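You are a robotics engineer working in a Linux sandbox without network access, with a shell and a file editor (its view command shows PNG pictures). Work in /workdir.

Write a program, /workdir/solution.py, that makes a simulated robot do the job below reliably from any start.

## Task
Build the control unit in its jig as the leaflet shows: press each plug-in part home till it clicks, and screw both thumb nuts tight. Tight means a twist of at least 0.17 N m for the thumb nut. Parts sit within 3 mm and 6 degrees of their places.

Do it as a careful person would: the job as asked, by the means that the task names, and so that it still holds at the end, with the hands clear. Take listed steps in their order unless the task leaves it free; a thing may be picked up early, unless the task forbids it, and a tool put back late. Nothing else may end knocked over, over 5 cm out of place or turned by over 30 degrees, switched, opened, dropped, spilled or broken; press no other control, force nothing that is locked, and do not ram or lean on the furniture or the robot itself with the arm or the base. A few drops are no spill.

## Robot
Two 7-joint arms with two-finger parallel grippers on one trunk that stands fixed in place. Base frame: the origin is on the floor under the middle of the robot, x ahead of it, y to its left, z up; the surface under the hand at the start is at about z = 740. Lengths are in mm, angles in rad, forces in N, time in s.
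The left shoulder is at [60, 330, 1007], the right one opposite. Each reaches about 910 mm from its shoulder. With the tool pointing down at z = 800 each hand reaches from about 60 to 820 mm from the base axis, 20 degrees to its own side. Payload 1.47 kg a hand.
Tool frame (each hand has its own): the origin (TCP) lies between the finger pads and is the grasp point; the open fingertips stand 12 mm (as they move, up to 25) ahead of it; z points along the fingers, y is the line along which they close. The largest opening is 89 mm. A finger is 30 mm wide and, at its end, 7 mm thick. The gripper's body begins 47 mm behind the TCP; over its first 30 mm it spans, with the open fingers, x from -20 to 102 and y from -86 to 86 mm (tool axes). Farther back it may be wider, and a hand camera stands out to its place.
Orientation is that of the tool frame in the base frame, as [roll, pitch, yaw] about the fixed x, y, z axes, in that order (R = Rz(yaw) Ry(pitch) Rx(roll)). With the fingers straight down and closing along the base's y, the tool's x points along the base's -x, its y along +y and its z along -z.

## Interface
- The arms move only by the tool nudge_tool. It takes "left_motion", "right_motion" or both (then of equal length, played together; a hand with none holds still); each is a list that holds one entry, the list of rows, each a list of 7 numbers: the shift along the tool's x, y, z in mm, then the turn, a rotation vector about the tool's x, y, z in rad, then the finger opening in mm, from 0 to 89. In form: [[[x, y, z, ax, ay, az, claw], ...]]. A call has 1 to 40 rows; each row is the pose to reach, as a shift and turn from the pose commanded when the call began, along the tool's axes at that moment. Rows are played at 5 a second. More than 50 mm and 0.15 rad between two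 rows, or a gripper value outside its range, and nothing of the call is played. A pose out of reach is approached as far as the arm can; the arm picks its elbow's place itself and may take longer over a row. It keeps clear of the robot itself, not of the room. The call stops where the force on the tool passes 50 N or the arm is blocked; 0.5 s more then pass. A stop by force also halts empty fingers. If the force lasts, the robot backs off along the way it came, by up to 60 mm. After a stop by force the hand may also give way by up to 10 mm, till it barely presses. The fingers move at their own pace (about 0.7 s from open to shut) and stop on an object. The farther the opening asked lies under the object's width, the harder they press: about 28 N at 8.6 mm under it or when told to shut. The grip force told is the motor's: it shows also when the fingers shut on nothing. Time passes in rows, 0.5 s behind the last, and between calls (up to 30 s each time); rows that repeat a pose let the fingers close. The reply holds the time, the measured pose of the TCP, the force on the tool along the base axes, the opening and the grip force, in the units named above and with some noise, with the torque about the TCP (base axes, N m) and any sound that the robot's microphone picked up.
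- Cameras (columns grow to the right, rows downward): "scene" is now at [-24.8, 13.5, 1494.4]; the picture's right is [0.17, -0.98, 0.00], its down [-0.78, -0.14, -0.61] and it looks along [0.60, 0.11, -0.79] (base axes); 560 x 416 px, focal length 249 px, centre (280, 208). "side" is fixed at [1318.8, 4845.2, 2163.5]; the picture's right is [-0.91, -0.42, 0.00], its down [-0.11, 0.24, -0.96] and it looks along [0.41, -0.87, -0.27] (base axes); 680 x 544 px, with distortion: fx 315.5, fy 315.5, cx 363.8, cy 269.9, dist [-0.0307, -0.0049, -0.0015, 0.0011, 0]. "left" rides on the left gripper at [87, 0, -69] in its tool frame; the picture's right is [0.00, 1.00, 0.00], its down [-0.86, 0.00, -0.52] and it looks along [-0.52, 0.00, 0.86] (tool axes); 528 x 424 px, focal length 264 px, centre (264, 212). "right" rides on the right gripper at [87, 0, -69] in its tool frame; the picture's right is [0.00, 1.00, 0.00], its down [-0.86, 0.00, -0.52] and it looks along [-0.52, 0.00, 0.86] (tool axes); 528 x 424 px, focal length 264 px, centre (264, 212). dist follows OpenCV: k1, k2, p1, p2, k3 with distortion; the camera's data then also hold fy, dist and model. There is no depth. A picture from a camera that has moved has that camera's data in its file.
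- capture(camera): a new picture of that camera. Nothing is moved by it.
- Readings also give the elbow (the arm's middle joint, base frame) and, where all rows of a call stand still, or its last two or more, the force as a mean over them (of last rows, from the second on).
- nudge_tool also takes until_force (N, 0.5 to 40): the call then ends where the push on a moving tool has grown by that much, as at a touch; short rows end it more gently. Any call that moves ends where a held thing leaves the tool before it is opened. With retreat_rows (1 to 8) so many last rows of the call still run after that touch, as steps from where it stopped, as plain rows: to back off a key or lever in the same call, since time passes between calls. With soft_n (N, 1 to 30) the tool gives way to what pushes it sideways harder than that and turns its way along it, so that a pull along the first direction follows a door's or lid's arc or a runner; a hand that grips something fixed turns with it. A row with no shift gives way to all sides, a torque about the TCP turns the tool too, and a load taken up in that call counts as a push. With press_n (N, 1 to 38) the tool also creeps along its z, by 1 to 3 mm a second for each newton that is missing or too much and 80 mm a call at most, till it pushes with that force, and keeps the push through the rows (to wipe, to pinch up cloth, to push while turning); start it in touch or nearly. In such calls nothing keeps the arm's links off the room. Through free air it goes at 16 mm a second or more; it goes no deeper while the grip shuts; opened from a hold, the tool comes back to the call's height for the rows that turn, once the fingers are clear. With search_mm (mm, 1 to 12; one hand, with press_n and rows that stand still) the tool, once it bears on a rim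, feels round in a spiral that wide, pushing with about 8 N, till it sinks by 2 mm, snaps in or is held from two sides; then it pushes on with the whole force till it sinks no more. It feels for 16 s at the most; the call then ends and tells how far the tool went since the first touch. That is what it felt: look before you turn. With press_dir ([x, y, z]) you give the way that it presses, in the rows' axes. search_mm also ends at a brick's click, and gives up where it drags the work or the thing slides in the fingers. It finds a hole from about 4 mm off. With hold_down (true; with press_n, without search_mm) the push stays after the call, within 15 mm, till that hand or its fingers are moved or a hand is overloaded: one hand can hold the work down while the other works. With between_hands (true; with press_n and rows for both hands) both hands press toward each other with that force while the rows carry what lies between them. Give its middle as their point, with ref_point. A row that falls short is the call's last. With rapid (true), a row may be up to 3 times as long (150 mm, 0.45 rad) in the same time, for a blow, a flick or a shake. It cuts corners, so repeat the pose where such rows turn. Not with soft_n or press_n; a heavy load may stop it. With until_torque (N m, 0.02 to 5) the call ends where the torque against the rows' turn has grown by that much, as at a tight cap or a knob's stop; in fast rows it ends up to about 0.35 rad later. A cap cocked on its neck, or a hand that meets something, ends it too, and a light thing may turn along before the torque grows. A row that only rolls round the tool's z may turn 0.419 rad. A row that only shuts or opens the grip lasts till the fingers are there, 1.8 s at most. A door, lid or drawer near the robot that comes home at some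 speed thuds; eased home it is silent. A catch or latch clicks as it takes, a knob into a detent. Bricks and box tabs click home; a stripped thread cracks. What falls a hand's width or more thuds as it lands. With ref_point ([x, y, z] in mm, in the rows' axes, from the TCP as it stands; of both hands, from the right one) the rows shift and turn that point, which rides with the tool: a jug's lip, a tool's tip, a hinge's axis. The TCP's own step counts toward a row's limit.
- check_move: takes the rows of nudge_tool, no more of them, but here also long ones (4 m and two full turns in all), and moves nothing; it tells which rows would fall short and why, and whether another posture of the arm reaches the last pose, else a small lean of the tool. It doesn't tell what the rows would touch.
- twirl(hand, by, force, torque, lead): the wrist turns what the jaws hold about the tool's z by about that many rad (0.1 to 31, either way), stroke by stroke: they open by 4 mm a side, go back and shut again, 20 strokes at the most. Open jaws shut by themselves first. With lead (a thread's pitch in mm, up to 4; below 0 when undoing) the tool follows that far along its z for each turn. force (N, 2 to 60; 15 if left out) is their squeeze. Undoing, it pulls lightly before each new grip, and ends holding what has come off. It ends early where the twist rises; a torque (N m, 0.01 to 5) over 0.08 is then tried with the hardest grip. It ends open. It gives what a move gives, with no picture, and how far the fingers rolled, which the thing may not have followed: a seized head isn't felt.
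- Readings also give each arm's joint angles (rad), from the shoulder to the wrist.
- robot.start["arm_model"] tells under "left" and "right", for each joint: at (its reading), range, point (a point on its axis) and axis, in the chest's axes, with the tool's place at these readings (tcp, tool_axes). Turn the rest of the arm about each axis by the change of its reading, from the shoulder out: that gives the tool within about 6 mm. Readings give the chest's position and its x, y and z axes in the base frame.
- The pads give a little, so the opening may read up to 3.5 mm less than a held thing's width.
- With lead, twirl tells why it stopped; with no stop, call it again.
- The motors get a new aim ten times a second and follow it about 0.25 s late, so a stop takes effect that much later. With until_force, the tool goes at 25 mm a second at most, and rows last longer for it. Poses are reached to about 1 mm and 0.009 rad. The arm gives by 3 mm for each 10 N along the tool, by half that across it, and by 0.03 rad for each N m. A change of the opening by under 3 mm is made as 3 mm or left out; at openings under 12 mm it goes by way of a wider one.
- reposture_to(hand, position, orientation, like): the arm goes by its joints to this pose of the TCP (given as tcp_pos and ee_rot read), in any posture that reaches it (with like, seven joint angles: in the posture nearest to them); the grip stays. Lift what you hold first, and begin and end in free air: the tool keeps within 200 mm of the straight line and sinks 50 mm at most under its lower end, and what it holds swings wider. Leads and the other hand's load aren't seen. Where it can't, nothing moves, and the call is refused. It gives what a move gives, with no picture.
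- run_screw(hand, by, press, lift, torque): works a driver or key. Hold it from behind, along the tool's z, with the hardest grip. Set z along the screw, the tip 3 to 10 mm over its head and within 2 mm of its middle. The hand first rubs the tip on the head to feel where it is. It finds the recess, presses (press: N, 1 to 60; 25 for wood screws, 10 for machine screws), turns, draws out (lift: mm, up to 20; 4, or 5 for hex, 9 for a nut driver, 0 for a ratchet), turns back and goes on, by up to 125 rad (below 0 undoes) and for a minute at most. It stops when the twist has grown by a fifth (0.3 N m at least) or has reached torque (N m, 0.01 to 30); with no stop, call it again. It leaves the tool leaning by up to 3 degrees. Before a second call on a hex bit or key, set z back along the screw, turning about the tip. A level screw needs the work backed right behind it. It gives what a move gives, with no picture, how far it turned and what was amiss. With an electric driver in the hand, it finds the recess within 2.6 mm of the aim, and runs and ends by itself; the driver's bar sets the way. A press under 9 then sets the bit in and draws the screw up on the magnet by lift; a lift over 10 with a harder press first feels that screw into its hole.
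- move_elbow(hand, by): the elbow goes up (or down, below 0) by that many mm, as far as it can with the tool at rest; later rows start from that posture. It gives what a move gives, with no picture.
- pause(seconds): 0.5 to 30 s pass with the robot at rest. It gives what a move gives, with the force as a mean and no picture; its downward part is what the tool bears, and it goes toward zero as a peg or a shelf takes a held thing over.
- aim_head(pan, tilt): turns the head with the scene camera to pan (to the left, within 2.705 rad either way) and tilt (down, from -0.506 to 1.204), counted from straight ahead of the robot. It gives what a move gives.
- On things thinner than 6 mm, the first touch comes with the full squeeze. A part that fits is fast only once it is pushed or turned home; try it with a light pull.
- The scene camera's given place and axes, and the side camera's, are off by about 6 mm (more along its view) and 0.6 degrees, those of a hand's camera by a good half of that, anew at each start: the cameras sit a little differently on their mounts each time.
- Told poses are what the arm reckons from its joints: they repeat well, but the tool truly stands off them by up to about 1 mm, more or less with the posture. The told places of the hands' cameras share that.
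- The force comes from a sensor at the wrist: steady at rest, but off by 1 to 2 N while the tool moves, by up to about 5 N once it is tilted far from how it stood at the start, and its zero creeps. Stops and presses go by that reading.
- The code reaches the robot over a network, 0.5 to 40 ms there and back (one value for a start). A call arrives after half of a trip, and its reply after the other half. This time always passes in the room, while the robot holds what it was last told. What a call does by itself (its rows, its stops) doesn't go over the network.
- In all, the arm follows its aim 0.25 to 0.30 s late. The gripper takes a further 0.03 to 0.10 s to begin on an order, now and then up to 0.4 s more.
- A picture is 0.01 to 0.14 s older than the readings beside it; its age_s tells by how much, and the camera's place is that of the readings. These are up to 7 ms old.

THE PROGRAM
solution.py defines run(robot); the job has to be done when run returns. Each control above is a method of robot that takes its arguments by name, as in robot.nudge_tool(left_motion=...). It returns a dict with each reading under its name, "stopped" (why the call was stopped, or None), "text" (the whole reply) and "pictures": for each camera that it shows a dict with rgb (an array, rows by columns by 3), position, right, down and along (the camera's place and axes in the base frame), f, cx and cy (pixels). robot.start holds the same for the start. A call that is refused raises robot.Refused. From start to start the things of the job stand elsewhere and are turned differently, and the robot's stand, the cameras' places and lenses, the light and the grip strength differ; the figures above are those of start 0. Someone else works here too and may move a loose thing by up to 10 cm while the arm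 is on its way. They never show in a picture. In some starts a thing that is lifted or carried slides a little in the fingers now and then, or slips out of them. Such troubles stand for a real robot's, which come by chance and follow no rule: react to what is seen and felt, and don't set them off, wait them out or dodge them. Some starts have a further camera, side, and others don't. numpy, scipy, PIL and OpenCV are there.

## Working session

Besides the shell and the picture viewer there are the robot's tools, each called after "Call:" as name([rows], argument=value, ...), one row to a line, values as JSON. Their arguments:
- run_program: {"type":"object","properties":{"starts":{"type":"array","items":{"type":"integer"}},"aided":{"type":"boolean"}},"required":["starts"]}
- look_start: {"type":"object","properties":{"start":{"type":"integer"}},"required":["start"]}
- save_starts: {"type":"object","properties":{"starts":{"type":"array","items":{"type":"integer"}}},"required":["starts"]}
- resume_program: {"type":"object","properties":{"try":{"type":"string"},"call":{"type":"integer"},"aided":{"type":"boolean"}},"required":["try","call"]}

Start 0 reads:
time_s: 0.0
left_tcp_pos: [387.6, 252.4, 1064.6]
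left_ee_rot: [3.14, 0.002, 3.141]
left_contact_force: [0.0, 0.0, 0.0]
left_torque: [0.0, 0.0, 0.0]
left_finger_gap: 88.9
left_grasp_force: 0.1
left_joint angles: [1.422, -0.824, -0.787, 2.182, -0.55, 1.604, -2.339]
left_elbow: [69.1, 522.9, 1233.0]
right_tcp_pos: [382.4, -84.4, 1091.6]
right_ee_rot: [-3.141, 0.0, -3.141]
right_contact_force: [0.0, 0.0, 0.0]
right_torque: [0.0, 0.0, 0.0]
right_finger_gap: 88.9
right_grasp_force: 0.0
right_joint angles: [0.813, -0.248, -0.14, 1.941, -0.035, 1.447, -2.459]
right_elbow: [50.9, -351.0, 1303.9]
chest position: [0.1, 0.1, 1007.0]
chest axes: [[1.0, 0.0, 0.0], [0.0, 1.0, 0.0], [0.0, 0.0, 1.0]]
head pan, tilt: [0.173, 0.913]
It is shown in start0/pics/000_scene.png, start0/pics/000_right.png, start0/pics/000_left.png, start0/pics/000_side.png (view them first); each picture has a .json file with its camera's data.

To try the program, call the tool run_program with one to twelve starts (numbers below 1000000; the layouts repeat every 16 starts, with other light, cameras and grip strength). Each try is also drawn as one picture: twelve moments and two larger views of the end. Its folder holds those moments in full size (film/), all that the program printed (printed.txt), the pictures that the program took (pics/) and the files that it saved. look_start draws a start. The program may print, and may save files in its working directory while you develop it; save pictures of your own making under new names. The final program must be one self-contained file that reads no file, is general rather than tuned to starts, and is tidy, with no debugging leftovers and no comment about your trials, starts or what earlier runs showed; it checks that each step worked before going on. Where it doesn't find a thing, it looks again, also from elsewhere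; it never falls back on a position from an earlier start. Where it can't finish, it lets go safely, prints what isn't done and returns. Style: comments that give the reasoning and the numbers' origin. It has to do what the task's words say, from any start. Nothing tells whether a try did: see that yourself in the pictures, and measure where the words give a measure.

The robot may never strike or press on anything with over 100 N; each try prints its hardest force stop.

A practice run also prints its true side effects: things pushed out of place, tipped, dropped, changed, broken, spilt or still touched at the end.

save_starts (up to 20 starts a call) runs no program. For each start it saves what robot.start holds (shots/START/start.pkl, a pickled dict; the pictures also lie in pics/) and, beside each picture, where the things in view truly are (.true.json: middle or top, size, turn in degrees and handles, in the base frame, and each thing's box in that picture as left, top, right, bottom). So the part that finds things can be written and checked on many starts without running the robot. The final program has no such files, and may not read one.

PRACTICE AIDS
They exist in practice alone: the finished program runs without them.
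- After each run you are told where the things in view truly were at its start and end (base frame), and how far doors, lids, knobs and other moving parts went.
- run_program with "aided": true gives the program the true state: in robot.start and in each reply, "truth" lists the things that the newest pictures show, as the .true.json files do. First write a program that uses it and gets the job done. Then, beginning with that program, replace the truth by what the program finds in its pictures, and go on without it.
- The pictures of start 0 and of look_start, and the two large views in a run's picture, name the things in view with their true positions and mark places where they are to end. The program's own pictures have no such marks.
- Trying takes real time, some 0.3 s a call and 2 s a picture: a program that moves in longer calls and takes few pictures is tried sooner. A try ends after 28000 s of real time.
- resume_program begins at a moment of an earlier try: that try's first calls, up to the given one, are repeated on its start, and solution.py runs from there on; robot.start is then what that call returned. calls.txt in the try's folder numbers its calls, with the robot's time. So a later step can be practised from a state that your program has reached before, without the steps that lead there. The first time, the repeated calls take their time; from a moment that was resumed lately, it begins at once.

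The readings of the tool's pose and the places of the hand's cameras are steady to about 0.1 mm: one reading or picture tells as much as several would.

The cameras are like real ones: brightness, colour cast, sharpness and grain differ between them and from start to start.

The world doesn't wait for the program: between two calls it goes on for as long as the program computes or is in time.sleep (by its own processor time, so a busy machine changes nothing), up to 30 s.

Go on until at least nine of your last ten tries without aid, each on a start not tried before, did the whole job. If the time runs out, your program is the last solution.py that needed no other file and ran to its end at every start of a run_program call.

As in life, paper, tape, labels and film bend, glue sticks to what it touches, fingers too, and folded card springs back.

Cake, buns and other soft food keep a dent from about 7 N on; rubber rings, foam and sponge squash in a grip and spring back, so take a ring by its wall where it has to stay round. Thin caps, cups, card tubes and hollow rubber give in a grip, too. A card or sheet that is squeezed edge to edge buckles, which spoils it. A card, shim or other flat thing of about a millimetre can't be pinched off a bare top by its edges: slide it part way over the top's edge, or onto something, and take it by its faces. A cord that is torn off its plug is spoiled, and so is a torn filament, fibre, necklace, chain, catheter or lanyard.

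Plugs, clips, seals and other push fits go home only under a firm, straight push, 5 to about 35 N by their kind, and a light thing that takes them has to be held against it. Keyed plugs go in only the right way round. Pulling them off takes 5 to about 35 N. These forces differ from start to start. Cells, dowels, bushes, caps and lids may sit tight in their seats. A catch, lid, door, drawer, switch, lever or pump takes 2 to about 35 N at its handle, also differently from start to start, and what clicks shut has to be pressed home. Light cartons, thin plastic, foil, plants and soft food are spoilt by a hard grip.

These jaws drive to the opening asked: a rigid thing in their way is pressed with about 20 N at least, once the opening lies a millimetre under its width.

```bash
cd /workdir; ls -laR . | head -60; cat start0/pics/*.json; nproc; python3 -V
```

```text
.:
total 16
drwxr-xr-x  4 agent agent 4096 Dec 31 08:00 .
drwxr-xr-x 22 root  root  4096 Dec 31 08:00 ..
drwxr-xr-x  2 agent agent 4096 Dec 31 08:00 pics
drwxr-xr-x  3 agent agent 4096 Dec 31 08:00 start0

./pics:
total 8
drwxr-xr-x 2 agent agent 4096 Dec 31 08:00 .
drwxr-xr-x 4 agent agent 4096 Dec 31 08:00 ..

./start0:
total 12
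drwxr-xr-x 3 agent agent 4096 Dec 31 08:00 .
drwxr-xr-x 4 agent agent 4096 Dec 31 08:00 ..
drwxr-xr-x 2 agent agent 4096 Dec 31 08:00 pics

./start0/pics:
total 1500
drwxr-xr-x 2 agent agent   4096 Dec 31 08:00 .
drwxr-xr-x 3 agent agent   4096 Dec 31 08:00 ..
-rw-r--r-- 1 agent agent    191 Jan  1  1970 000_left.json
-rw-r--r-- 1 agent agent 325509 Jan  1  1970 000_left.png
-rw-r--r-- 1 agent agent    195 Jan  1  1970 000_right.json
-rw-r--r-- 1 agent agent 327568 Jan  1  1970 000_right.png
-rw-r--r-- 1 agent agent    194 Jan  1  1970 000_scene.json
-rw-r--r-- 1 agent agent 347853 Jan  1  1970 000_scene.png
-rw-r--r-- 1 agent agent    279 Jan  1  1970 000_side.json
-rw-r--r-- 1 agent agent 506951 Jan  1  1970 000_side.png
{"position": [300.3, 252.4, 1134.1], "right": [0.0003, 1.0, 0.0005], "down": [0.8548, -0.0005, 0.519], "along": [0.519, 0.0003, -0.8548], "f": 264.5, "cx": 264.0, "cy": 212.0, "age_s": 0.029}{"position": [296.9, -84.8, 1159.9], "right": [0.0002, 1.0, -0.0002], "down": [0.8556, -0.0001, 0.5175], "along": [0.5175, -0.0003, -0.8556], "f": 264.5, "cx": 264.0, "cy": 212.0, "age_s": 0.031}{"position": [-24.8, 13.5, 1494.4], "right": [0.1727, -0.985, 0.0], "down": [-0.7797, -0.1367, -0.6111], "along": [0.6019, 0.1055, -0.7916], "f": 249.4, "cx": 280.0, "cy": 208.0, "age_s": 0.043}{"position": [1318.8, 4845.2, 2163.5], "right": [-0.9058, -0.4236, 0.0], "down": [-0.1132, 0.2421, -0.9636], "along": [0.4082, -0.8729, -0.2673], "f": 315.5, "cx": 363.8, "cy": 269.9, "fy": 315.5, "dist": [-0.0307, -0.0049, -0.0015, 0.0011, 0], "model": "radial", "age_s": 0.041}2
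Python 3.13.15
```

View /workdir/start0/pics/000_scene.png

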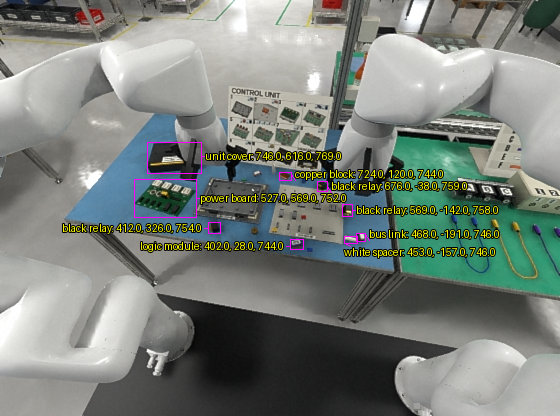

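View /workdir/start0/pics/000_right.png

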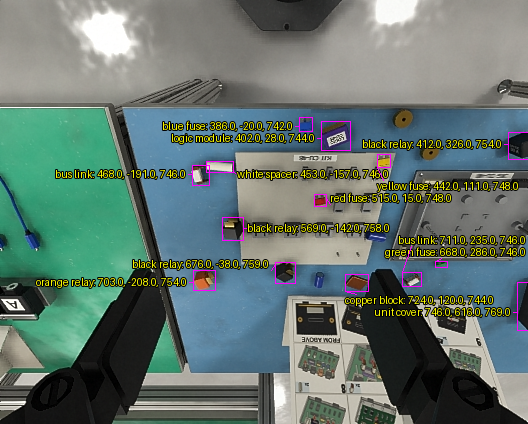

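View /workdir/start0/pics/000_left.png

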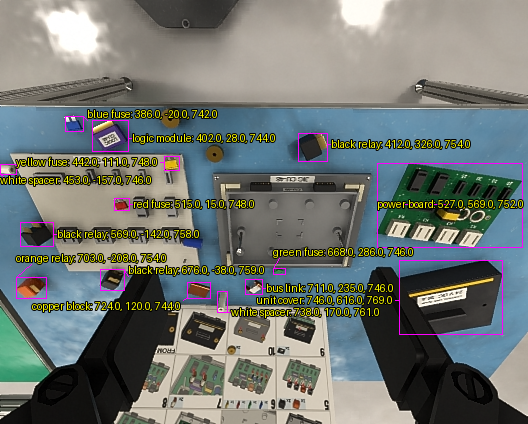

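View /workdir/start0/pics/000_side.png

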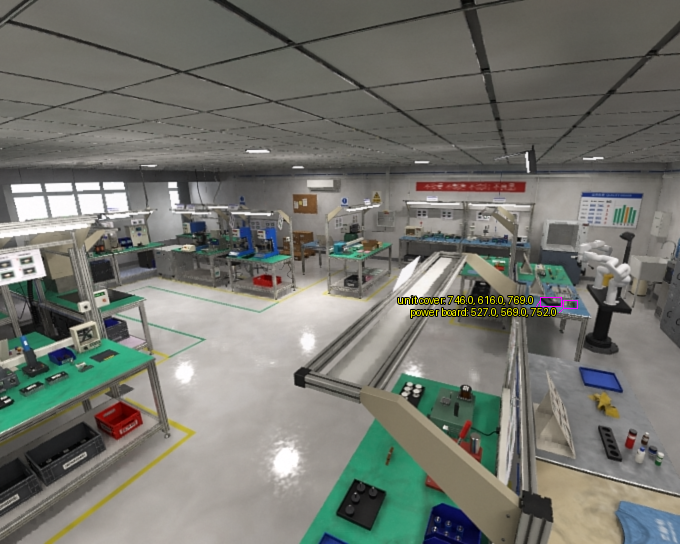

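Call:
save_starts(starts=[0,1,2,3,4,5,6,7,8,9,10,11,12,13,14,15])

```text
shots/0: start.pkl, pics/000_scene.true.json, pics/000_right.true.json, pics/000_left.true.json, pics/000_side.true.json
shots/1: start.pkl, pics/000_scene.true.json, pics/000_right.true.json, pics/000_left.true.json, pics/000_side.true.json
shots/2: start.pkl, pics/000_scene.true.json, pics/000_right.true.json, pics/000_left.true.json
shots/3: start.pkl, pics/000_scene.true.json, pics/000_right.true.json, pics/000_left.true.json, pics/000_side.true.json
shots/4: start.pkl, pics/000_scene.true.json, pics/000_right.true.json, pics/000_left.true.json, pics/000_side.true.json
shots/5: start.pkl, pics/000_scene.true.json, pics/000_right.true.json, pics/000_left.true.json
shots/6: start.pkl, pics/000_scene.true.json, pics/000_right.true.json, pics/000_left.true.json
shots/7: start.pkl, pics/000_scene.true.json, pics/000_right.true.json, pics/000_left.true.json, pics/000_side.true.json
shots/8: start.pkl, pics/000_scene.true.json, pics/000_right.true.json, pics/000_left.true.json, pics/000_side.true.json
shots/9: start.pkl, pics/000_scene.true.json, pics/000_right.true.json, pics/000_left.true.json
shots/10: start.pkl, pics/000_scene.true.json, pics/000_right.true.json, pics/000_left.true.json, pics/000_side.true.json
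shots/11: start.pkl, pics/000_scene.true.json, pics/000_right.true.json, pics/000_left.true.json, pics/000_side.true.json
shots/12: start.pkl, pics/000_scene.true.json, pics/000_right.true.json, pics/000_left.true.json
shots/13: start.pkl, pics/000_scene.true.json, pics/000_right.true.json, pics/000_left.true.json
shots/14: start.pkl, pics/000_scene.true.json, pics/000_right.true.json, pics/000_left.true.json
shots/15: start.pkl, pics/000_scene.true.json, pics/000_right.true.json, pics/000_left.true.json
```

```bash
cd /workdir; ls shots/0 shots/0/pics; for f in shots/0/pics/*.true.json; do echo $f; cat $f; echo; done; python3 -c "
import pickle
d=pickle.load(open('shots/0/start.pkl','rb'))
for k,v in d.items():
    if k!='pictures': print(k,v)
print({k:{a:(b if a!='rgb' else b.shape) for a,b in v.items()} for k,v in d['pictures'].items()})
"; pip list 2>/dev/null; free -g; which gcc g++ cc
```

```text
shots/0:
pics
start.pkl

shots/0/pics:
000_left.json
000_left.png
000_left.true.json
000_right.json
000_right.png
000_right.true.json
000_scene.json
000_scene.png
000_scene.true.json
000_side.json
000_side.png
000_side.true.json
shots/0/pics/000_left.true.json
{"time_s": 0.0, "things": [{"name": "copper block", "centre": [724.0, 120.0, 744.0], "size": [40.0, 30.0, 8.0], "yaw": -114.0, "tilt": 0, "foot_top_z": [740.0, 748.0], "box": [187, 282, 210, 298]}, {"name": "power board", "centre": [527.0, 569.0, 752.0], "size": [196.0, 138.0, 24.0], "yaw": -99.0, "tilt": 0, "foot_top_z": [740.0, 764.0], "box": [377, 163, 522, 247]}, {"name": "unit cover", "centre": [746.0, 616.0, 769.0], "size": [210.0, 154.0, 58.0], "yaw": -73.0, "tilt": 0, "foot_top_z": [740.0, 798.0], "box": [399, 260, 502, 334]}, {"name": "white spacer", "centre": [453.0, -157.0, 746.0], "size": [14.0, 14.0, 42.0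], "yaw": 174.0, "tilt": 90, "foot_top_z": [737.0, 756.0], "box": [0, 164, 16, 174]}, {"name": "white spacer", "centre": [738.0, 170.0, 761.0], "size": [14.0, 14.0, 42.0], "yaw": 84.0, "tilt": 0, "foot_top_z": [740.0, 782.0], "box": [217, 291, 227, 312]}, {"name": "black relay", "centre": [412.0, 326.0, 754.0], "size": [28.0, 28.0, 35.0], "yaw": 117.0, "tilt": 90, "foot_top_z": [740.0, 768.0], "box": [298, 133, 327, 161]}, {"name": "orange relay", "centre": [703.0, -208.0, 754.0], "size": [28.0, 28.0, 35.0], "yaw": 108.0, "tilt": 90, "foot_top_z": [740.0, 768.0], "box": [16, 277, 46, 298]}, {"name": "black relay", "centre": [676.0, -38.0, 759.0], "size": [28.0, 28.0, 35.0], "yaw": 0.0, "tilt": 100, "foot_top_z": [740.0, 778.0], "box": [100, 269, 124, 290]}, {"name": "black relay", "centre": [569.0, -142.0, 758.0], "size": [28.0, 28.0, 35.0], "yaw": -84.0, "tilt": 89, "foot_top_z": [740.0, 775.0], "box": [20, 222, 53, 246]}, {"name": "yellow fuse", "centre": [442.0, 111.0, 748.0], "size": [5.0, 19.0, 19.0], "yaw": -170.0, "tilt": 90, "foot_top_z": [746.0, 751.0], "box": [164, 156, 179, 170]}, {"name": "red fuse", "centre": [515.0, 15.0, 748.0], "size": [5.0, 19.0, 19.0], "yaw": -168.0, "tilt": 90, "foot_top_z": [746.0, 751.0], "box": [114, 198, 129, 210]}, {"name": "green fuse", "centre": [668.0, 286.0, 746.0], "size": [5.0, 19.0, 19.0], "yaw": 0.0, "tilt": 75, "foot_top_z": [738.0, 754.0], "box": [273, 268, 285, 274]}, {"name": "blue fuse", "centre": [386.0, -20.0, 742.0], "size": [5.0, 19.0, 19.0], "yaw": -173.0, "tilt": 90, "foot_top_z": [740.0, 745.0], "box": [65, 116, 83, 131]}, {"name": "bus link", "centre": [468.0, -191.0, 746.0], "size": [12.0, 31.0, 22.0], "yaw": 100.0, "tilt": 90, "foot_top_z": [740.0, 752.0]}, {"name": "bus link", "centre": [711.0, 235.0, 746.0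], "size": [12.0, 31.0, 22.0], "yaw": -138.0, "tilt": 90, "foot_top_z": [740.0, 752.0], "box": [245, 279, 262, 294]}, {"name": "logic module", "centre": [402.0, 28.0, 744.0], "size": [40.0, 9.0, 34.0], "yaw": 112.0, "tilt": 90, "foot_top_z": [740.0, 749.0], "box": [92, 120, 128, 151]}]}
shots/0/pics/000_right.true.json
{"time_s": 0.0, "things": [{"name": "copper block", "centre": [724.0, 120.0, 744.0], "size": [40.0, 30.0, 8.0], "yaw": -114.0, "tilt": 0, "foot_top_z": [740.0, 748.0], "box": [345, 274, 368, 291]}, {"name": "power board", "centre": [527.0, 569.0, 752.0], "size": [196.0, 138.0, 24.0], "yaw": -99.0, "tilt": 0, "foot_top_z": [740.0, 764.0]}, {"name": "unit cover", "centre": [746.0, 616.0, 769.0], "size": [210.0, 154.0, 58.0], "yaw": -73.0, "tilt": 0, "foot_top_z": [740.0, 798.0], "box": [517, 282, 528, 330]}, {"name": "white spacer", "centre": [453.0, -157.0, 746.0], "size": [14.0, 14.0, 42.0], "yaw": 174.0, "tilt": 90, "foot_top_z": [737.0, 756.0], "box": [206, 161, 233, 172]}, {"name": "white spacer", "centre": [738.0, 170.0, 761.0], "size": [14.0, 14.0, 42.0], "yaw": 84.0, "tilt": 0, "foot_top_z": [740.0, 782.0]}, {"name": "black relay", "centre": [412.0, 326.0, 754.0], "size": [28.0, 28.0, 35.0], "yaw": 117.0, "tilt": 90, "foot_top_z": [740.0, 768.0], "box": [508, 132, 528, 159]}, {"name": "orange relay", "centre": [703.0, -208.0, 754.0], "size": [28.0, 28.0, 35.0], "yaw": 108.0, "tilt": 90, "foot_top_z": [740.0, 768.0], "box": [193, 270, 215, 290]}, {"name": "black relay", "centre": [676.0, -38.0, 759.0], "size": [28.0, 28.0, 35.0], "yaw": 0.0, "tilt": 100, "foot_top_z": [740.0, 778.0], "box": [275, 262, 295, 283]}, {"name": "black relay", "centre": [569.0, -142.0, 758.0], "size": [28.0, 28.0, 35.0], "yaw": -84.0, "tilt": 89, "foot_top_z": [740.0, 775.0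], "box": [222, 217, 243, 240]}, {"name": "yellow fuse", "centre": [442.0, 111.0, 748.0], "size": [5.0, 19.0, 19.0], "yaw": -170.0, "tilt": 90, "foot_top_z": [746.0, 751.0], "box": [377, 154, 390, 167]}, {"name": "red fuse", "centre": [515.0, 15.0, 748.0], "size": [5.0, 19.0, 19.0], "yaw": -168.0, "tilt": 90, "foot_top_z": [746.0, 751.0], "box": [314, 194, 326, 206]}, {"name": "green fuse", "centre": [668.0, 286.0, 746.0], "size": [5.0, 19.0, 19.0], "yaw": 0.0, "tilt": 75, "foot_top_z": [738.0, 754.0], "box": [435, 261, 447, 267]}, {"name": "blue fuse", "centre": [386.0, -20.0, 742.0], "size": [5.0, 19.0, 19.0], "yaw": -173.0, "tilt": 90, "foot_top_z": [740.0, 745.0], "box": [299, 117, 312, 131]}, {"name": "bus link", "centre": [468.0, -191.0, 746.0], "size": [12.0, 31.0, 22.0], "yaw": 100.0, "tilt": 90, "foot_top_z": [740.0, 752.0], "box": [192, 165, 209, 185]}, {"name": "bus link", "centre": [711.0, 235.0, 746.0], "size": [12.0, 31.0, 22.0], "yaw": -138.0, "tilt": 90, "foot_top_z": [740.0, 752.0], "box": [402, 272, 421, 286]}, {"name": "logic module", "centre": [402.0, 28.0, 744.0], "size": [40.0, 9.0, 34.0], "yaw": 112.0, "tilt": 90, "foot_top_z": [740.0, 749.0], "box": [321, 121, 350, 150]}]}
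shots/0/pics/000_scene.true.json
{"time_s": 0.0, "things": [{"name": "copper block", "centre": [724.0, 120.0, 744.0], "size": [40.0, 30.0, 8.0], "yaw": -114.0, "tilt": 0, "foot_top_z": [740.0, 748.0], "box": [279, 172, 291, 180]}, {"name": "power board", "centre": [527.0, 569.0, 752.0], "size": [196.0, 138.0, 24.0], "yaw": -99.0, "tilt": 0, "foot_top_z": [740.0, 764.0], "box": [134, 179, 196, 217]}, {"name": "unit cover", "centre": [746.0, 616.0, 769.0], "size": [210.0, 154.0, 58.0], "yaw": -73.0, "tilt": 0, "foot_top_z": [740.0, 798.0], "box": [147, 142, 201, 173]}, {"name": "white spacer", "centre": [453.0, -157.0, 746.0], "size": [14.0, 14.0, 42.0], "yaw": 174.0, "tilt": 90, "foot_top_z": [737.0, 756.0], "box": [344, 236, 357, 243]}, {"name": "white spacer", "centre": [738.0, 170.0, 761.0], "size": [14.0, 14.0, 42.0], "yaw": 84.0, "tilt": 0, "foot_top_z": [740.0, 782.0]}, {"name": "black relay", "centre": [412.0, 326.0, 754.0], "size": [28.0, 28.0, 35.0], "yaw": 117.0, "tilt": 90, "foot_top_z": [740.0, 768.0], "box": [208, 222, 220, 233]}, {"name": "orange relay", "centre": [703.0, -208.0, 754.0], "size": [28.0, 28.0, 35.0], "yaw": 108.0, "tilt": 90, "foot_top_z": [740.0, 768.0]}, {"name": "black relay", "centre": [676.0, -38.0, 759.0], "size": [28.0, 28.0, 35.0], "yaw": 0.0, "tilt": 100, "foot_top_z": [740.0, 778.0], "box": [317, 181, 327, 191]}, {"name": "black relay", "centre": [569.0, -142.0, 758.0], "size": [28.0, 28.0, 35.0], "yaw": -84.0, "tilt": 89, "foot_top_z": [740.0, 775.0], "box": [342, 204, 352, 216]}, {"name": "yellow fuse", "centre": [442.0, 111.0, 748.0], "size": [5.0, 19.0, 19.0], "yaw": -170.0, "tilt": 90, "foot_top_z": [746.0, 751.0]}, {"name": "red fuse", "centre": [515.0, 15.0, 748.0], "size": [5.0, 19.0, 19.0], "yaw": -168.0, "tilt": 90, "foot_top_z":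 [746.0, 751.0]}, {"name": "green fuse", "centre": [668.0, 286.0, 746.0], "size": [5.0, 19.0, 19.0], "yaw": 0.0, "tilt": 75, "foot_top_z": [738.0, 754.0]}, {"name": "blue fuse", "centre": [386.0, -20.0, 742.0], "size": [5.0, 19.0, 19.0], "yaw": -173.0, "tilt": 90, "foot_top_z": [740.0, 745.0]}, {"name": "bus link", "centre": [468.0, -191.0, 746.0], "size": [12.0, 31.0, 22.0], "yaw": 100.0, "tilt": 90, "foot_top_z": [740.0, 752.0], "box": [356, 233, 365, 241]}, {"name": "bus link", "centre": [711.0, 235.0, 746.0], "size": [12.0, 31.0, 22.0], "yaw": -138.0, "tilt": 90, "foot_top_z": [740.0, 752.0]}, {"name": "logic module", "centre": [402.0, 28.0, 744.0], "size": [40.0, 9.0, 34.0], "yaw": 112.0, "tilt": 90, "foot_top_z": [740.0, 749.0], "box": [290, 239, 303, 249]}]}
shots/0/pics/000_side.true.json
{"time_s": 0.0, "things": [{"name": "copper block", "centre": [724.0, 120.0, 744.0], "size": [40.0, 30.0, 8.0], "yaw": -114.0, "tilt": 0, "foot_top_z": [740.0, 748.0]}, {"name": "power board", "centre": [527.0, 569.0, 752.0], "size": [196.0, 138.0, 24.0], "yaw": -99.0, "tilt": 0, "foot_top_z": [740.0, 764.0], "box": [563, 300, 577, 308]}, {"name": "unit cover", "centre": [746.0, 616.0, 769.0], "size": [210.0, 154.0, 58.0], "yaw": -73.0, "tilt": 0, "foot_top_z": [740.0, 798.0], "box": [540, 297, 561, 306]}, {"name": "white spacer", "centre": [453.0, -157.0, 746.0], "size": [14.0, 14.0, 42.0], "yaw": 174.0, "tilt": 90, "foot_top_z": [737.0, 756.0]}, {"name": "white spacer", "centre": [738.0, 170.0, 761.0], "size": [14.0, 14.0, 42.0], "yaw": 84.0, "tilt": 0, "foot_top_z": [740.0, 782.0]}, {"name": "black relay", "centre": [412.0, 326.0, 754.0], "size": [28.0, 28.0, 35.0], "yaw": 117.0, "tilt": 90, "foot_top_z": [740.0, 768.0]}, {"name": "orange relay", "centre": [703.0, -208.0, 754.0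], "size": [28.0, 28.0, 35.0], "yaw": 108.0, "tilt": 90, "foot_top_z": [740.0, 768.0]}, {"name": "black relay", "centre": [676.0, -38.0, 759.0], "size": [28.0, 28.0, 35.0], "yaw": 0.0, "tilt": 100, "foot_top_z": [740.0, 778.0]}, {"name": "black relay", "centre": [569.0, -142.0, 758.0], "size": [28.0, 28.0, 35.0], "yaw": -84.0, "tilt": 89, "foot_top_z": [740.0, 775.0]}, {"name": "yellow fuse", "centre": [442.0, 111.0, 748.0], "size": [5.0, 19.0, 19.0], "yaw": -170.0, "tilt": 90, "foot_top_z": [746.0, 751.0]}, {"name": "red fuse", "centre": [515.0, 15.0, 748.0], "size": [5.0, 19.0, 19.0], "yaw": -168.0, "tilt": 90, "foot_top_z": [746.0, 751.0]}, {"name": "green fuse", "centre": [668.0, 286.0, 746.0], "size": [5.0, 19.0, 19.0], "yaw": 0.0, "tilt": 75, "foot_top_z": [738.0, 754.0]}, {"name": "blue fuse", "centre": [386.0, -20.0, 742.0], "size": [5.0, 19.0, 19.0], "yaw": -173.0, "tilt": 90, "foot_top_z": [740.0, 745.0]}, {"name": "bus link", "centre": [468.0, -191.0, 746.0], "size": [12.0, 31.0, 22.0], "yaw": 100.0, "tilt": 90, "foot_top_z": [740.0, 752.0]}, {"name": "bus link", "centre": [711.0, 235.0, 746.0], "size": [12.0, 31.0, 22.0], "yaw": -138.0, "tilt": 90, "foot_top_z": [740.0, 752.0]}, {"name": "logic module", "centre": [402.0, 28.0, 744.0], "size": [40.0, 9.0, 34.0], "yaw": 112.0, "tilt": 90, "foot_top_z": [740.0, 749.0]}]}
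stopped None
text time_s: 0.0
left_tcp_pos: [387.6, 252.4, 1064.6]
left_ee_rot: [3.14, 0.002, 3.141]
left_contact_force: [0.0, 0.0, 0.0]
left_torque: [0.0, 0.0, 0.0]
left_finger_gap: 88.9
left_grasp_force: 0.1
left_joint angles: [1.422, -0.824, -0.787, 2.182, -0.55, 1.604, -2.339]
left_elbow: [69.1, 522.9, 1233.0]
right_tcp_pos: [382.4, -84.4, 1091.6]
right_ee_rot: [-3.141, 0.0, -3.141]
right_contact_force: [0.0, 0.0, 0.0]
right_torque: [0.0, 0.0, 0.0]
right_finger_gap: 88.9
right_grasp_force: 0.0
right_joint angles: [0.813, -0.248, -0.14, 1.941, -0.035, 1.447, -2.459]
right_elbow: [50.9, -351.0, 1303.9]
chest position: [0.1, 0.1, 1007.0]
chest axes: [[1.0, 0.0, 0.0], [0.0, 1.0, 0.0], [0.0, 0.0, 1.0]]
head pan, tilt: [0.173, 0.913]
time_s 0.0
left_tcp_pos [387.6, 252.4, 1064.6]
left_ee_rot [3.14, 0.002, 3.141]
left_contact_force [0.0, 0.0, 0.0]
left_torque [0.0, 0.0, 0.0]
left_finger_gap 88.9
left_grasp_force 0.1
left_joint angles [1.422, -0.824, -0.787, 2.182, -0.55, 1.604, -2.339]
left_elbow [69.1, 522.9, 1233.0]
right_tcp_pos [382.4, -84.4, 1091.6]
right_ee_rot [-3.141, 0.0, -3.141]
right_contact_force [0.0, 0.0, 0.0]
right_torque [0.0, 0.0, 0.0]
right_finger_gap 88.9
right_grasp_force 0.0
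right_joint angles [0.813, -0.248, -0.14, 1.941, -0.035, 1.447, -2.459]
right_elbow [50.9, -351.0, 1303.9]
chest position [0.1, 0.1, 1007.0]
chest axes [[1.0, 0.0, 0.0], [0.0, 1.0, 0.0], [0.0, 0.0, 1.0]]
head pan, tilt [0.173, 0.913]
arm_model {'left': {'at': [1.42209, -0.82414, -0.78784, 2.18149, -0.54978, 1.60448, -2.33926], 'range': [[-3.05433, 3.05433], [-2.02458, 2.05949], [-3.05433, 3.05433], [-0.05236, 3.15905], [-3.05433, 3.05433], [-1.65806, 3.10669], [-3.05433, 3.05433]], 'point': [[60.0, 330.0, 0.0], [60.0, 330.0, 0.0], [28.1, 542.7, 199.0], [68.7, 523.3, 226.2], [334.0, 307.0, 304.2], [334.0, 307.0, 304.2], [387.1, 252.4, 207.3]], 'axis': [[0.0, 0.0, -1.0], [0.989, 0.1481, 0.0], [0.1087, -0.7259, -0.6791], [0.6263, 0.5805, -0.5203], [-0.6947, 0.7184, -0.0347], [0.7188, 0.6952, 0.0022], [-0.0022, -0.0009, 1.0]], 'slides': [False, False, False, False, False, False, False], 'tcp': [387.4, 252.5, 57.5], 'tool_axes': [[-1.0, -0.0003, -0.0022], [-0.0003, 1.0, 0.0009], [0.0022, 0.0009, -1.0]]}, 'right': {'at': [0.81402, -0.24801, -0.13963, 1.94028, -0.03456, 1.44635, -2.45882], 'range': [[-3.05433, 3.05433], [-2.02458, 2.05949], [-3.05433, 3.05433], [-0.05236, 3.15905], [-3.05433, 3.05433], [-1.65806, 3.10669], [-3.05433, 3.05433]], 'point': [[60.0, -330.0, 0.0], [60.0, -330.0, 0.0], [10.6, -382.3, 284.0], [50.5, -350.7, 296.8], [323.3, -132.2, 331.4], [323.3, -132.2, 331.4], [382.3, -84.2, 234.4]], 'axis': [[0.0, 0.0, 1.0], [-0.7271, 0.6865, 0.0], [-0.1685, -0.1785, 0.9694], [-0.6274, 0.778, 0.0342], [0.7698, 0.6262, -0.1235], [-0.6311, 0.7757, -0.0002], [0.0005, 0.0002, -1.0]], 'slides': [False, False, False, False, False, False, False], 'tcp': [382.4, -84.2, 84.6], 'tool_axes': [[-1.0, -0.0001, -0.0005], [-0.0001, 1.0, 0.0002], [0.0005, 0.0002, -1.0]]}}
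{'scene': {'position': array([ -24.8,   13.5, 1494.4]), 'right': array([ 0.1727, -0.985 ,  0.    ]), 'down': array([-0.7797, -0.1367, -0.6111]), 'along': array([ 0.6019,  0.1055, -0.7916]), 'f': 249.4, 'cx': 280.0, 'cy': 208.0, 'age_s': 0.043, 'rgb': (416, 560, 3)}, 'right': {'position': array([ 296.9,  -84.8, 1159.9]), 'right': array([ 2.e-04,  1.e+00, -2.e-04]), 'down': array([ 8.556e-01, -1.000e-04,  5.175e-01]), 'along': array([ 5.175e-01, -3.000e-04, -8.556e-01]), 'f': 264.5, 'cx': 264.0, 'cy': 212.0, 'age_s': 0.031, 'rgb': (424, 528, 3)}, 'left': {'position': array([ 300.3,  252.4, 1134.1]), 'right': array([3.e-04, 1.e+00, 5.e-04]), 'down': array([ 8.548e-01, -5.000e-04,  5.190e-01]), 'along': array([ 5.190e-01,  3.000e-04, -8.548e-01]), 'f': 264.5, 'cx': 264.0, 'cy': 212.0, 'age_s': 0.029, 'rgb': (424, 528, 3)}, 'side': {'position': array([1318.8, 4845.2, 2163.5]), 'right': array([-0.9058, -0.4236,  0.    ]), 'down': array([-0.1132,  0.2421, -0.9636]), 'along': array([ 0.4082, -0.8729, -0.2673]), 'f': 315.5, 'cx': 363.8, 'cy': 269.9, 'fy': 315.5, 'dist': array([-0.0307, -0.0049, -0.0015,  0.0011,  0.    ]), 'model': 'radial', 'age_s': 0.041, 'rgb': (544, 680, 3)}}
               total        used        free      shared  buff/cache   available
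Mem:               3           0           3           0           0           3
Swap:              0           0           0which: no gcc in (/usr/local/sbin:/usr/local/bin:/usr/sbin:/usr/bin:/sbin:/bin)
which: no g++ in (/usr/local/sbin:/usr/local/bin:/usr/sbin:/usr/bin:/sbin:/bin)
which: no cc in (/usr/local/sbin:/usr/local/bin:/usr/sbin:/usr/bin:/sbin:/bin)
```

```bash
cd /workdir; mkdir -p dev v; cat > dev/truth_list.py <<'E'
import json,glob,pickle
for s in range(16):
    seen={}
    for f in glob.glob(f'shots/{s}/pics/*.true.json'):
        for t in json.load(open(f))['things']:
            seen[(t['name'],tuple(t.get('centre',t.get('top'))))]=t
    d=pickle.load(open(f'shots/{s}/start.pkl','rb'))
    print('== start',s,d['left_tcp_pos'],d['right_tcp_pos'],d['chest position'],d['head pan, tilt'])
    print('  '+'; '.join(f"{k[0]} {[int(x) for x in k[1]]} y{int(t['yaw'])} t{t['tilt']}" for k,t in sorted(seen.items())))
E
python3 dev/truth_list.py; python3 -c "
import numpy,scipy,cv2,PIL;print(numpy.__version__,scipy.__version__,cv2.__version__,PIL.__version__)
import importlib
for m in ['torch','numba','sklearn','matplotlib','jax','mujoco','skimage']:
    print(m, importlib.util.find_spec(m) is not None)
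"; lscpu | head -30
```

```text
== start 0 [387.6, 252.4, 1064.6] [382.4, -84.4, 1091.6] [0.1, 0.1, 1007.0] [0.173, 0.913]
  black relay [412, 326, 754] y117 t90; black relay [569, -142, 758] y-84 t89; black relay [676, -38, 759] y0 t100; blue fuse [386, -20, 742] y-173 t90; bus link [468, -191, 746] y100 t90; bus link [711, 235, 746] y-138 t90; copper block [724, 120, 744] y-114 t0; green fuse [668, 286, 746] y0 t75; logic module [402, 28, 744] y112 t90; orange relay [703, -208, 754] y108 t90; power board [527, 569, 752] y-99 t0; red fuse [515, 15, 748] y-168 t90; unit cover [746, 616, 769] y-73 t0; white spacer [453, -157, 746] y174 t90; white spacer [738, 170, 761] y84 t0; yellow fuse [442, 111, 748] y-170 t90
== start 1 [461.8, 237.5, 1074.8] [435.6, -156.0, 1020.0] [-0.1, 0.0, 1006.9] [0.291, 0.904]
  black relay [436, 206, 754] y-57 t90; black relay [643, -195, 754] y-68 t91; black relay [656, -112, 760] y-120 t90; blue fuse [448, -88, 742] y50 t90; bus link [475, 325, 746] y-73 t90; bus link [770, 327, 746] y-24 t90; copper block [737, -53, 747] y150 t8; green fuse [469, 113, 742] y-5 t90; logic module [467, 0, 749] y-41 t96; orange relay [484, 70, 760] y159 t90; power board [571, 632, 752] y-175 t0; red fuse [475, 152, 742] y-110 t90; unit cover [811, 587, 769] y57 t0; white spacer [484, 256, 761] y-18 t0; white spacer [740, 195, 761] y68 t0; yellow fuse [819, -31, 742] y63 t90
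== start 2 [428.0, 175.1, 1070.0] [450.5, -106.1, 1056.1] [-0.0, -0.0, 1006.9] [0.223, 0.969]
  black relay [577, -112, 760] y118 t90; black relay [663, 244, 754] y102 t90; black relay [793, -129, 754] y-56 t90; blue fuse [412, -109, 757] y-90 t6; bus link [353, 170, 746] y-106 t90; bus link [368, 118, 746] y-80 t90; copper block [677, 54, 744] y7 t0; green fuse [710, -43, 742] y-153 t90; logic module [595, 35, 749] y-92 t90; orange relay [482, -205, 760] y-114 t90; power board [457, 603, 752] y-120 t0; red fuse [326, -104, 742] y80 t90; unit cover [759, 534, 769] y111 t0; white spacer [461, -155, 767] y106 t0; white spacer [620, 175, 761] y-100 t0; yellow fuse [391, 51, 742] y102 t90
== start 3 [379.7, 265.6, 1082.1] [387.0, -57.1, 1053.2] [-0.0, -0.1, 1006.9] [0.328, 0.949]
  black relay [368, 224, 754] y152 t90; black relay [631, 333, 756] y3 t71; black relay [695, 322, 754] y46 t90; blue fuse [368, 341, 742] y177 t90; bus link [343, 15, 746] y156 t90; bus link [370, 169, 746] y129 t90; copper block [697, 126, 744] y-179 t0; green fuse [562, -23, 748] y-40 t90; logic module [462, -278, 744] y140 t90; orange relay [568, 97, 757] y72 t90; power board [399, 532, 752] y82 t0; red fuse [571, 45, 748] y-63 t90; unit cover [618, 595, 769] y121 t0; white spacer [599, -233, 761] y-103 t0; white spacer [613, 20, 767] y31 t0; yellow fuse [381, -113, 748] y-175 t90
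== start 4 [445.5, 125.7, 1058.1] [435.2, -237.9, 995.8] [-0.0, 0.1, 1006.8] [0.047, 0.878]
  black relay [396, 70, 754] y-103 t90; black relay [412, -163, 757] y180 t84; black relay [552, -272, 760] y-75 t90; blue fuse [398, -288, 742] y157 t90; bus link [537, -84, 752] y-114 t90; bus link [731, 95, 746] y-39 t90; copper block [641, -270, 750] y-81 t0; green fuse [646, -344, 742] y16 t90; logic module [741, -223, 744] y53 t90; orange relay [749, -146, 754] y-4 t90; power board [481, 448, 752] y-85 t0; red fuse [406, 268, 742] y-79 t90; unit cover [695, 517, 769] y168 t0; white spacer [397, 163, 761] y82 t0; white spacer [498, -352, 761] y-52 t0; yellow fuse [424, 2, 742] y46 t90
== start 5 [490.7, 211.3, 998.5] [433.5, -161.5, 1034.7] [-0.1, -0.0, 1006.9] [0.227, 0.901]
  black relay [532, -190, 758] y-92 t90; black relay [732, 206, 754] y-163 t90; black relay [740, -229, 754] y163 t90; blue fuse [557, 94, 742] y39 t90; bus link [468, -234, 746] y-154 t90; bus link [829, -66, 746] y-120 t90; copper block [470, -140, 748] y84 t13; green fuse [804, -6, 742] y-55 t90; logic module [450, 227, 744] y152 t90; orange relay [576, -188, 758] y-96 t90; power board [565, 540, 752] y-78 t0; red fuse [444, 68, 742] y23 t90; unit cover [779, 522, 769] y-4 t0; white spacer [448, 150, 761] y5 t0; white spacer [766, 95, 761] y12 t0; yellow fuse [811, -132, 742] y-123 t90
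== start 6 [355.9, 164.1, 1093.0] [382.7, -82.1, 1092.5] [0.0, -0.1, 1006.9] [0.117, 0.955]
  black relay [487, -326, 754] y68 t90; black relay [682, -94, 754] y48 t90; black relay [690, 176, 754] y128 t90; blue fuse [396, -95, 748] y24 t90; bus link [455, -275, 746] y75 t90; bus link [591, -313, 746] y-4 t90; copper block [604, -146, 750] y-4 t0; green fuse [344, 31, 742] y29 t90; logic module [381, -135, 750] y178 t90; orange relay [352, -43, 754] y-85 t90; power board [531, 513, 752] y-92 t0; red fuse [622, 266, 742] y-128 t90; unit cover [792, 471, 769] y-79 t0; white spacer [344, 159, 761] y-161 t0; white spacer [378, 211, 761] y-91 t0; yellow fuse [488, -88, 748] y86 t90
== start 7 [447.8, 119.3, 1059.6] [490.1, -359.8, 1020.7] [-0.1, 0.1, 1007.1] [0.222, 0.969]
  black relay [385, -155, 754] y44 t90; black relay [704, 53, 754] y164 t90; black relay [726, -231, 754] y98 t90; blue fuse [408, -39, 742] y-137 t90; bus link [464, -237, 757] y116 t0; bus link [521, -357, 746] y71 t90; copper block [668, -248, 750] y-55 t0; green fuse [398, -207, 742] y117 t90; logic module [642, -132, 750] y-53 t90; orange relay [538, -231, 760] y-94 t90; power board [458, 490, 752] y-96 t0; red fuse [410, 45, 742] y25 t90; unit cover [661, 483, 769] y180 t0; white spacer [589, -143, 767] y-104 t0; white spacer [652, -195, 767] y140 t0; yellow fuse [490, -42, 748] y19 t90
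== start 8 [406.2, 221.8, 1028.3] [375.9, -109.9, 1077.3] [0.0, 0.1, 1007.0] [0.291, 0.965]
  black relay [363, 84, 754] y135 t91; black relay [667, 2, 754] y2 t90; black relay [751, -128, 754] y-38 t90; blue fuse [682, -44, 742] y1 t90; bus link [362, 211, 746] y33 t90; bus link [673, 272, 746] y-148 t90; copper block [339, 12, 744] y-14 t0; green fuse [650, 141, 742] y84 t90; logic module [575, -142, 750] y-67 t90; orange relay [578, -231, 754] y40 t90; power board [444, 589, 752] y87 t0; red fuse [694, 224, 742] y-95 t90; unit cover [692, 585, 769] y-73 t0; white spacer [521, 104, 761] y-61 t0; white spacer [681, -105, 761] y-142 t0; yellow fuse [693, 173, 742] y-62 t90
== start 9 [460.2, 279.8, 1043.4] [447.2, -120.7, 1003.5] [0.0, -0.0, 1007.0] [0.271, 0.944]
  black relay [496, -287, 754] y116 t90; black relay [625, -298, 754] y102 t90; black relay [636, -76, 760] y0 t90; blue fuse [502, -25, 748] y-169 t90; bus link [687, -67, 748] y-44 t90; bus link [717, -119, 746] y-94 t90; copper block [758, 153, 744] y-8 t0; green fuse [417, 224, 742] y-14 t90; logic module [757, -39, 744] y60 t90; orange relay [501, -170, 760] y156 t90; power board [514, 487, 752] y-120 t0; red fuse [673, -11, 747] y0 t98; unit cover [775, 470, 769] y11 t0; white spacer [395, -101, 761] y11 t0; white spacer [400, 83, 761] y64 t0; yellow fuse [431, -61, 748] y-178 t90
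== start 10 [620.4, 218.3, 986.2] [410.4, -214.6, 1092.6] [-0.0, -0.0, 1006.9] [0.169, 0.911]
  black relay [632, 3, 754] y113 t90; black relay [657, -318, 754] y-111 t90; black relay [767, -289, 754] y-133 t90; blue fuse [465, 48, 742] y-135 t90; bus link [564, -171, 752] y68 t90; bus link [785, 110, 746] y-106 t90; copper block [688, -246, 750] y-90 t0; green fuse [529, -72, 748] y-51 t90; logic module [492, -16, 749] y43 t80; orange relay [742, -121, 756] y0 t84; power board [545, 405, 752] y-92 t0; red fuse [753, -229, 742] y157 t90; unit cover [762, 492, 769] y146 t0; white spacer [493, -144, 767] y-99 t0; white spacer [535, -358, 761] y139 t0; yellow fuse [442, -313, 742] y-93 t90
== start 11 [479.9, 123.4, 1057.3] [419.0, -276.0, 1087.0] [-0.0, 0.1, 1007.1] [0.206, 0.962]
  black relay [401, -13, 760] y168 t90; black relay [536, 46, 756] y117 t61; black relay [633, 275, 754] y-24 t90; blue fuse [622, -305, 742] y25 t90; bus link [536, -238, 750] y-90 t86; bus link [619, 62, 746] y-10 t90; copper block [735, -71, 744] y80 t0; green fuse [345, 79, 742] y-158 t90; logic module [757, -183, 744] y-76 t90; orange relay [686, 92, 754] y-147 t90; power board [417, 456, 752] y-91 t0; red fuse [345, 306, 742] y-168 t90; unit cover [629, 563, 769] y73 t0; white spacer [451, -120, 767] y-41 t0; white spacer [704, -265, 761] y81 t0; yellow fuse [353, 135, 742] y-1 t90
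== start 12 [359.5, 155.7, 1085.5] [374.9, -113.8, 1083.6] [0.1, -0.1, 1006.8] [0.244, 0.923]
  black relay [444, -157, 754] y9 t90; black relay [514, -75, 760] y-75 t90; black relay [528, 7, 760] y46 t90; blue fuse [502, 81, 748] y-26 t90; bus link [418, 228, 746] y68 t90; bus link [541, -129, 752] y-98 t90; copper block [514, -209, 744] y37 t0; green fuse [771, -22, 742] y-93 t90; logic module [722, 63, 744] y39 t90; orange relay [737, -139, 754] y-84 t90; power board [476, 617, 752] y-80 t0; red fuse [445, -39, 748] y-77 t90; unit cover [686, 677, 769] y180 t0; white spacer [620, -216, 761] y-66 t0; white spacer [773, 32, 761] y-105 t0; yellow fuse [660, 59, 748] y-86 t90
== start 13 [412.4, 262.9, 1029.1] [440.0, -144.0, 1016.4] [0.1, -0.1, 1006.9] [0.213, 0.951]
  black relay [370, 65, 754] y-62 t90; black relay [522, 20, 760] y79 t90; black relay [624, -55, 759] y0 t103; blue fuse [653, 154, 742] y-164 t90; bus link [425, -315, 746] y39 t90; bus link [661, -157, 746] y-103 t90; copper block [586, -154, 750] y82 t0; green fuse [336, 311, 742] y129 t90; logic module [477, -85, 750] y-127 t90; orange relay [745, -178, 754] y30 t90; power board [464, 514, 752] y-115 t0; red fuse [698, 115, 742] y92 t90; unit cover [742, 492, 769] y6 t0; white spacer [355, 247, 761] y119 t0; white spacer [654, 112, 761] y91 t0; yellow fuse [681, -223, 742] y-126 t90
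== start 14 [420.4, 193.1, 1077.0] [441.8, -138.2, 1064.7] [-0.1, -0.2, 1007.0] [0.33, 0.925]
  black relay [475, 20, 760] y69 t90; black relay [655, 334, 754] y104 t90; black relay [703, -107, 754] y104 t90; blue fuse [363, 146, 742] y-57 t90; bus link [575, 0, 752] y-179 t90; bus link [594, -206, 746] y-44 t90; copper block [514, -179, 744] y-3 t0; green fuse [642, 216, 742] y162 t90; logic module [432, -39, 750] y-160 t90; orange relay [384, 88, 760] y165 t90; power board [460, 576, 752] y-17 t0; red fuse [655, 262, 742] y-80 t90; unit cover [735, 604, 769] y-136 t0; white spacer [670, 65, 761] y166 t0; white spacer [684, 154, 761] y149 t0; yellow fuse [628, -91, 745] y0 t67
== start 15 [468.7, 250.3, 1021.9] [437.8, -149.7, 1049.2] [0.2, 0.0, 1007.1] [0.295, 0.906]
  black relay [394, -21, 754] y-95 t90; black relay [416, 306, 754] y-21 t90; black relay [793, -25, 754] y-132 t90; blue fuse [778, 32, 742] y163 t90; bus link [726, 367, 746] y134 t90; bus link [780, 197, 746] y-27 t90; copper block [514, -205, 744] y-55 t0; green fuse [504, 125, 748] y74 t90; logic module [694, -182, 744] y69 t90; orange relay [685, 27, 754] y-41 t91; power board [464, 554, 752] y-80 t0; red fuse [714, 173, 742] y-106 t90; unit cover [711, 662, 769] y124 t0; white spacer [398, 50, 761] y128 t0; white spacer [588, 124, 767] y2 t0; yellow fuse [650, -38, 748] y-176 t90
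2.3.5 1.16.1 4.12.0 12.3.0
torch False
numba False
sklearn False
matplotlib False
jax False
mujoco True
skimage Falsebash: lscpu: command not found
```

```bash
cd /workdir; python3 -c "
import pickle,cv2,numpy as np
ims=[]
for s in range(16):
    d=pickle.load(open(f'shots/{s}/start.pkl','rb'))
    im=d['pictures']['scene']['rgb'][60:330,80:480].copy()
    cv2.putText(im,str(s),(5,20),0,0.7,(255,255,0),2)
    ims.append(im)
m=np.vstack([np.hstack(ims[i*4:i*4+4]) for i in range(4)])
cv2.imwrite('v/scenes.png',m[...,::-1])
"
```

```text
(no output)
```

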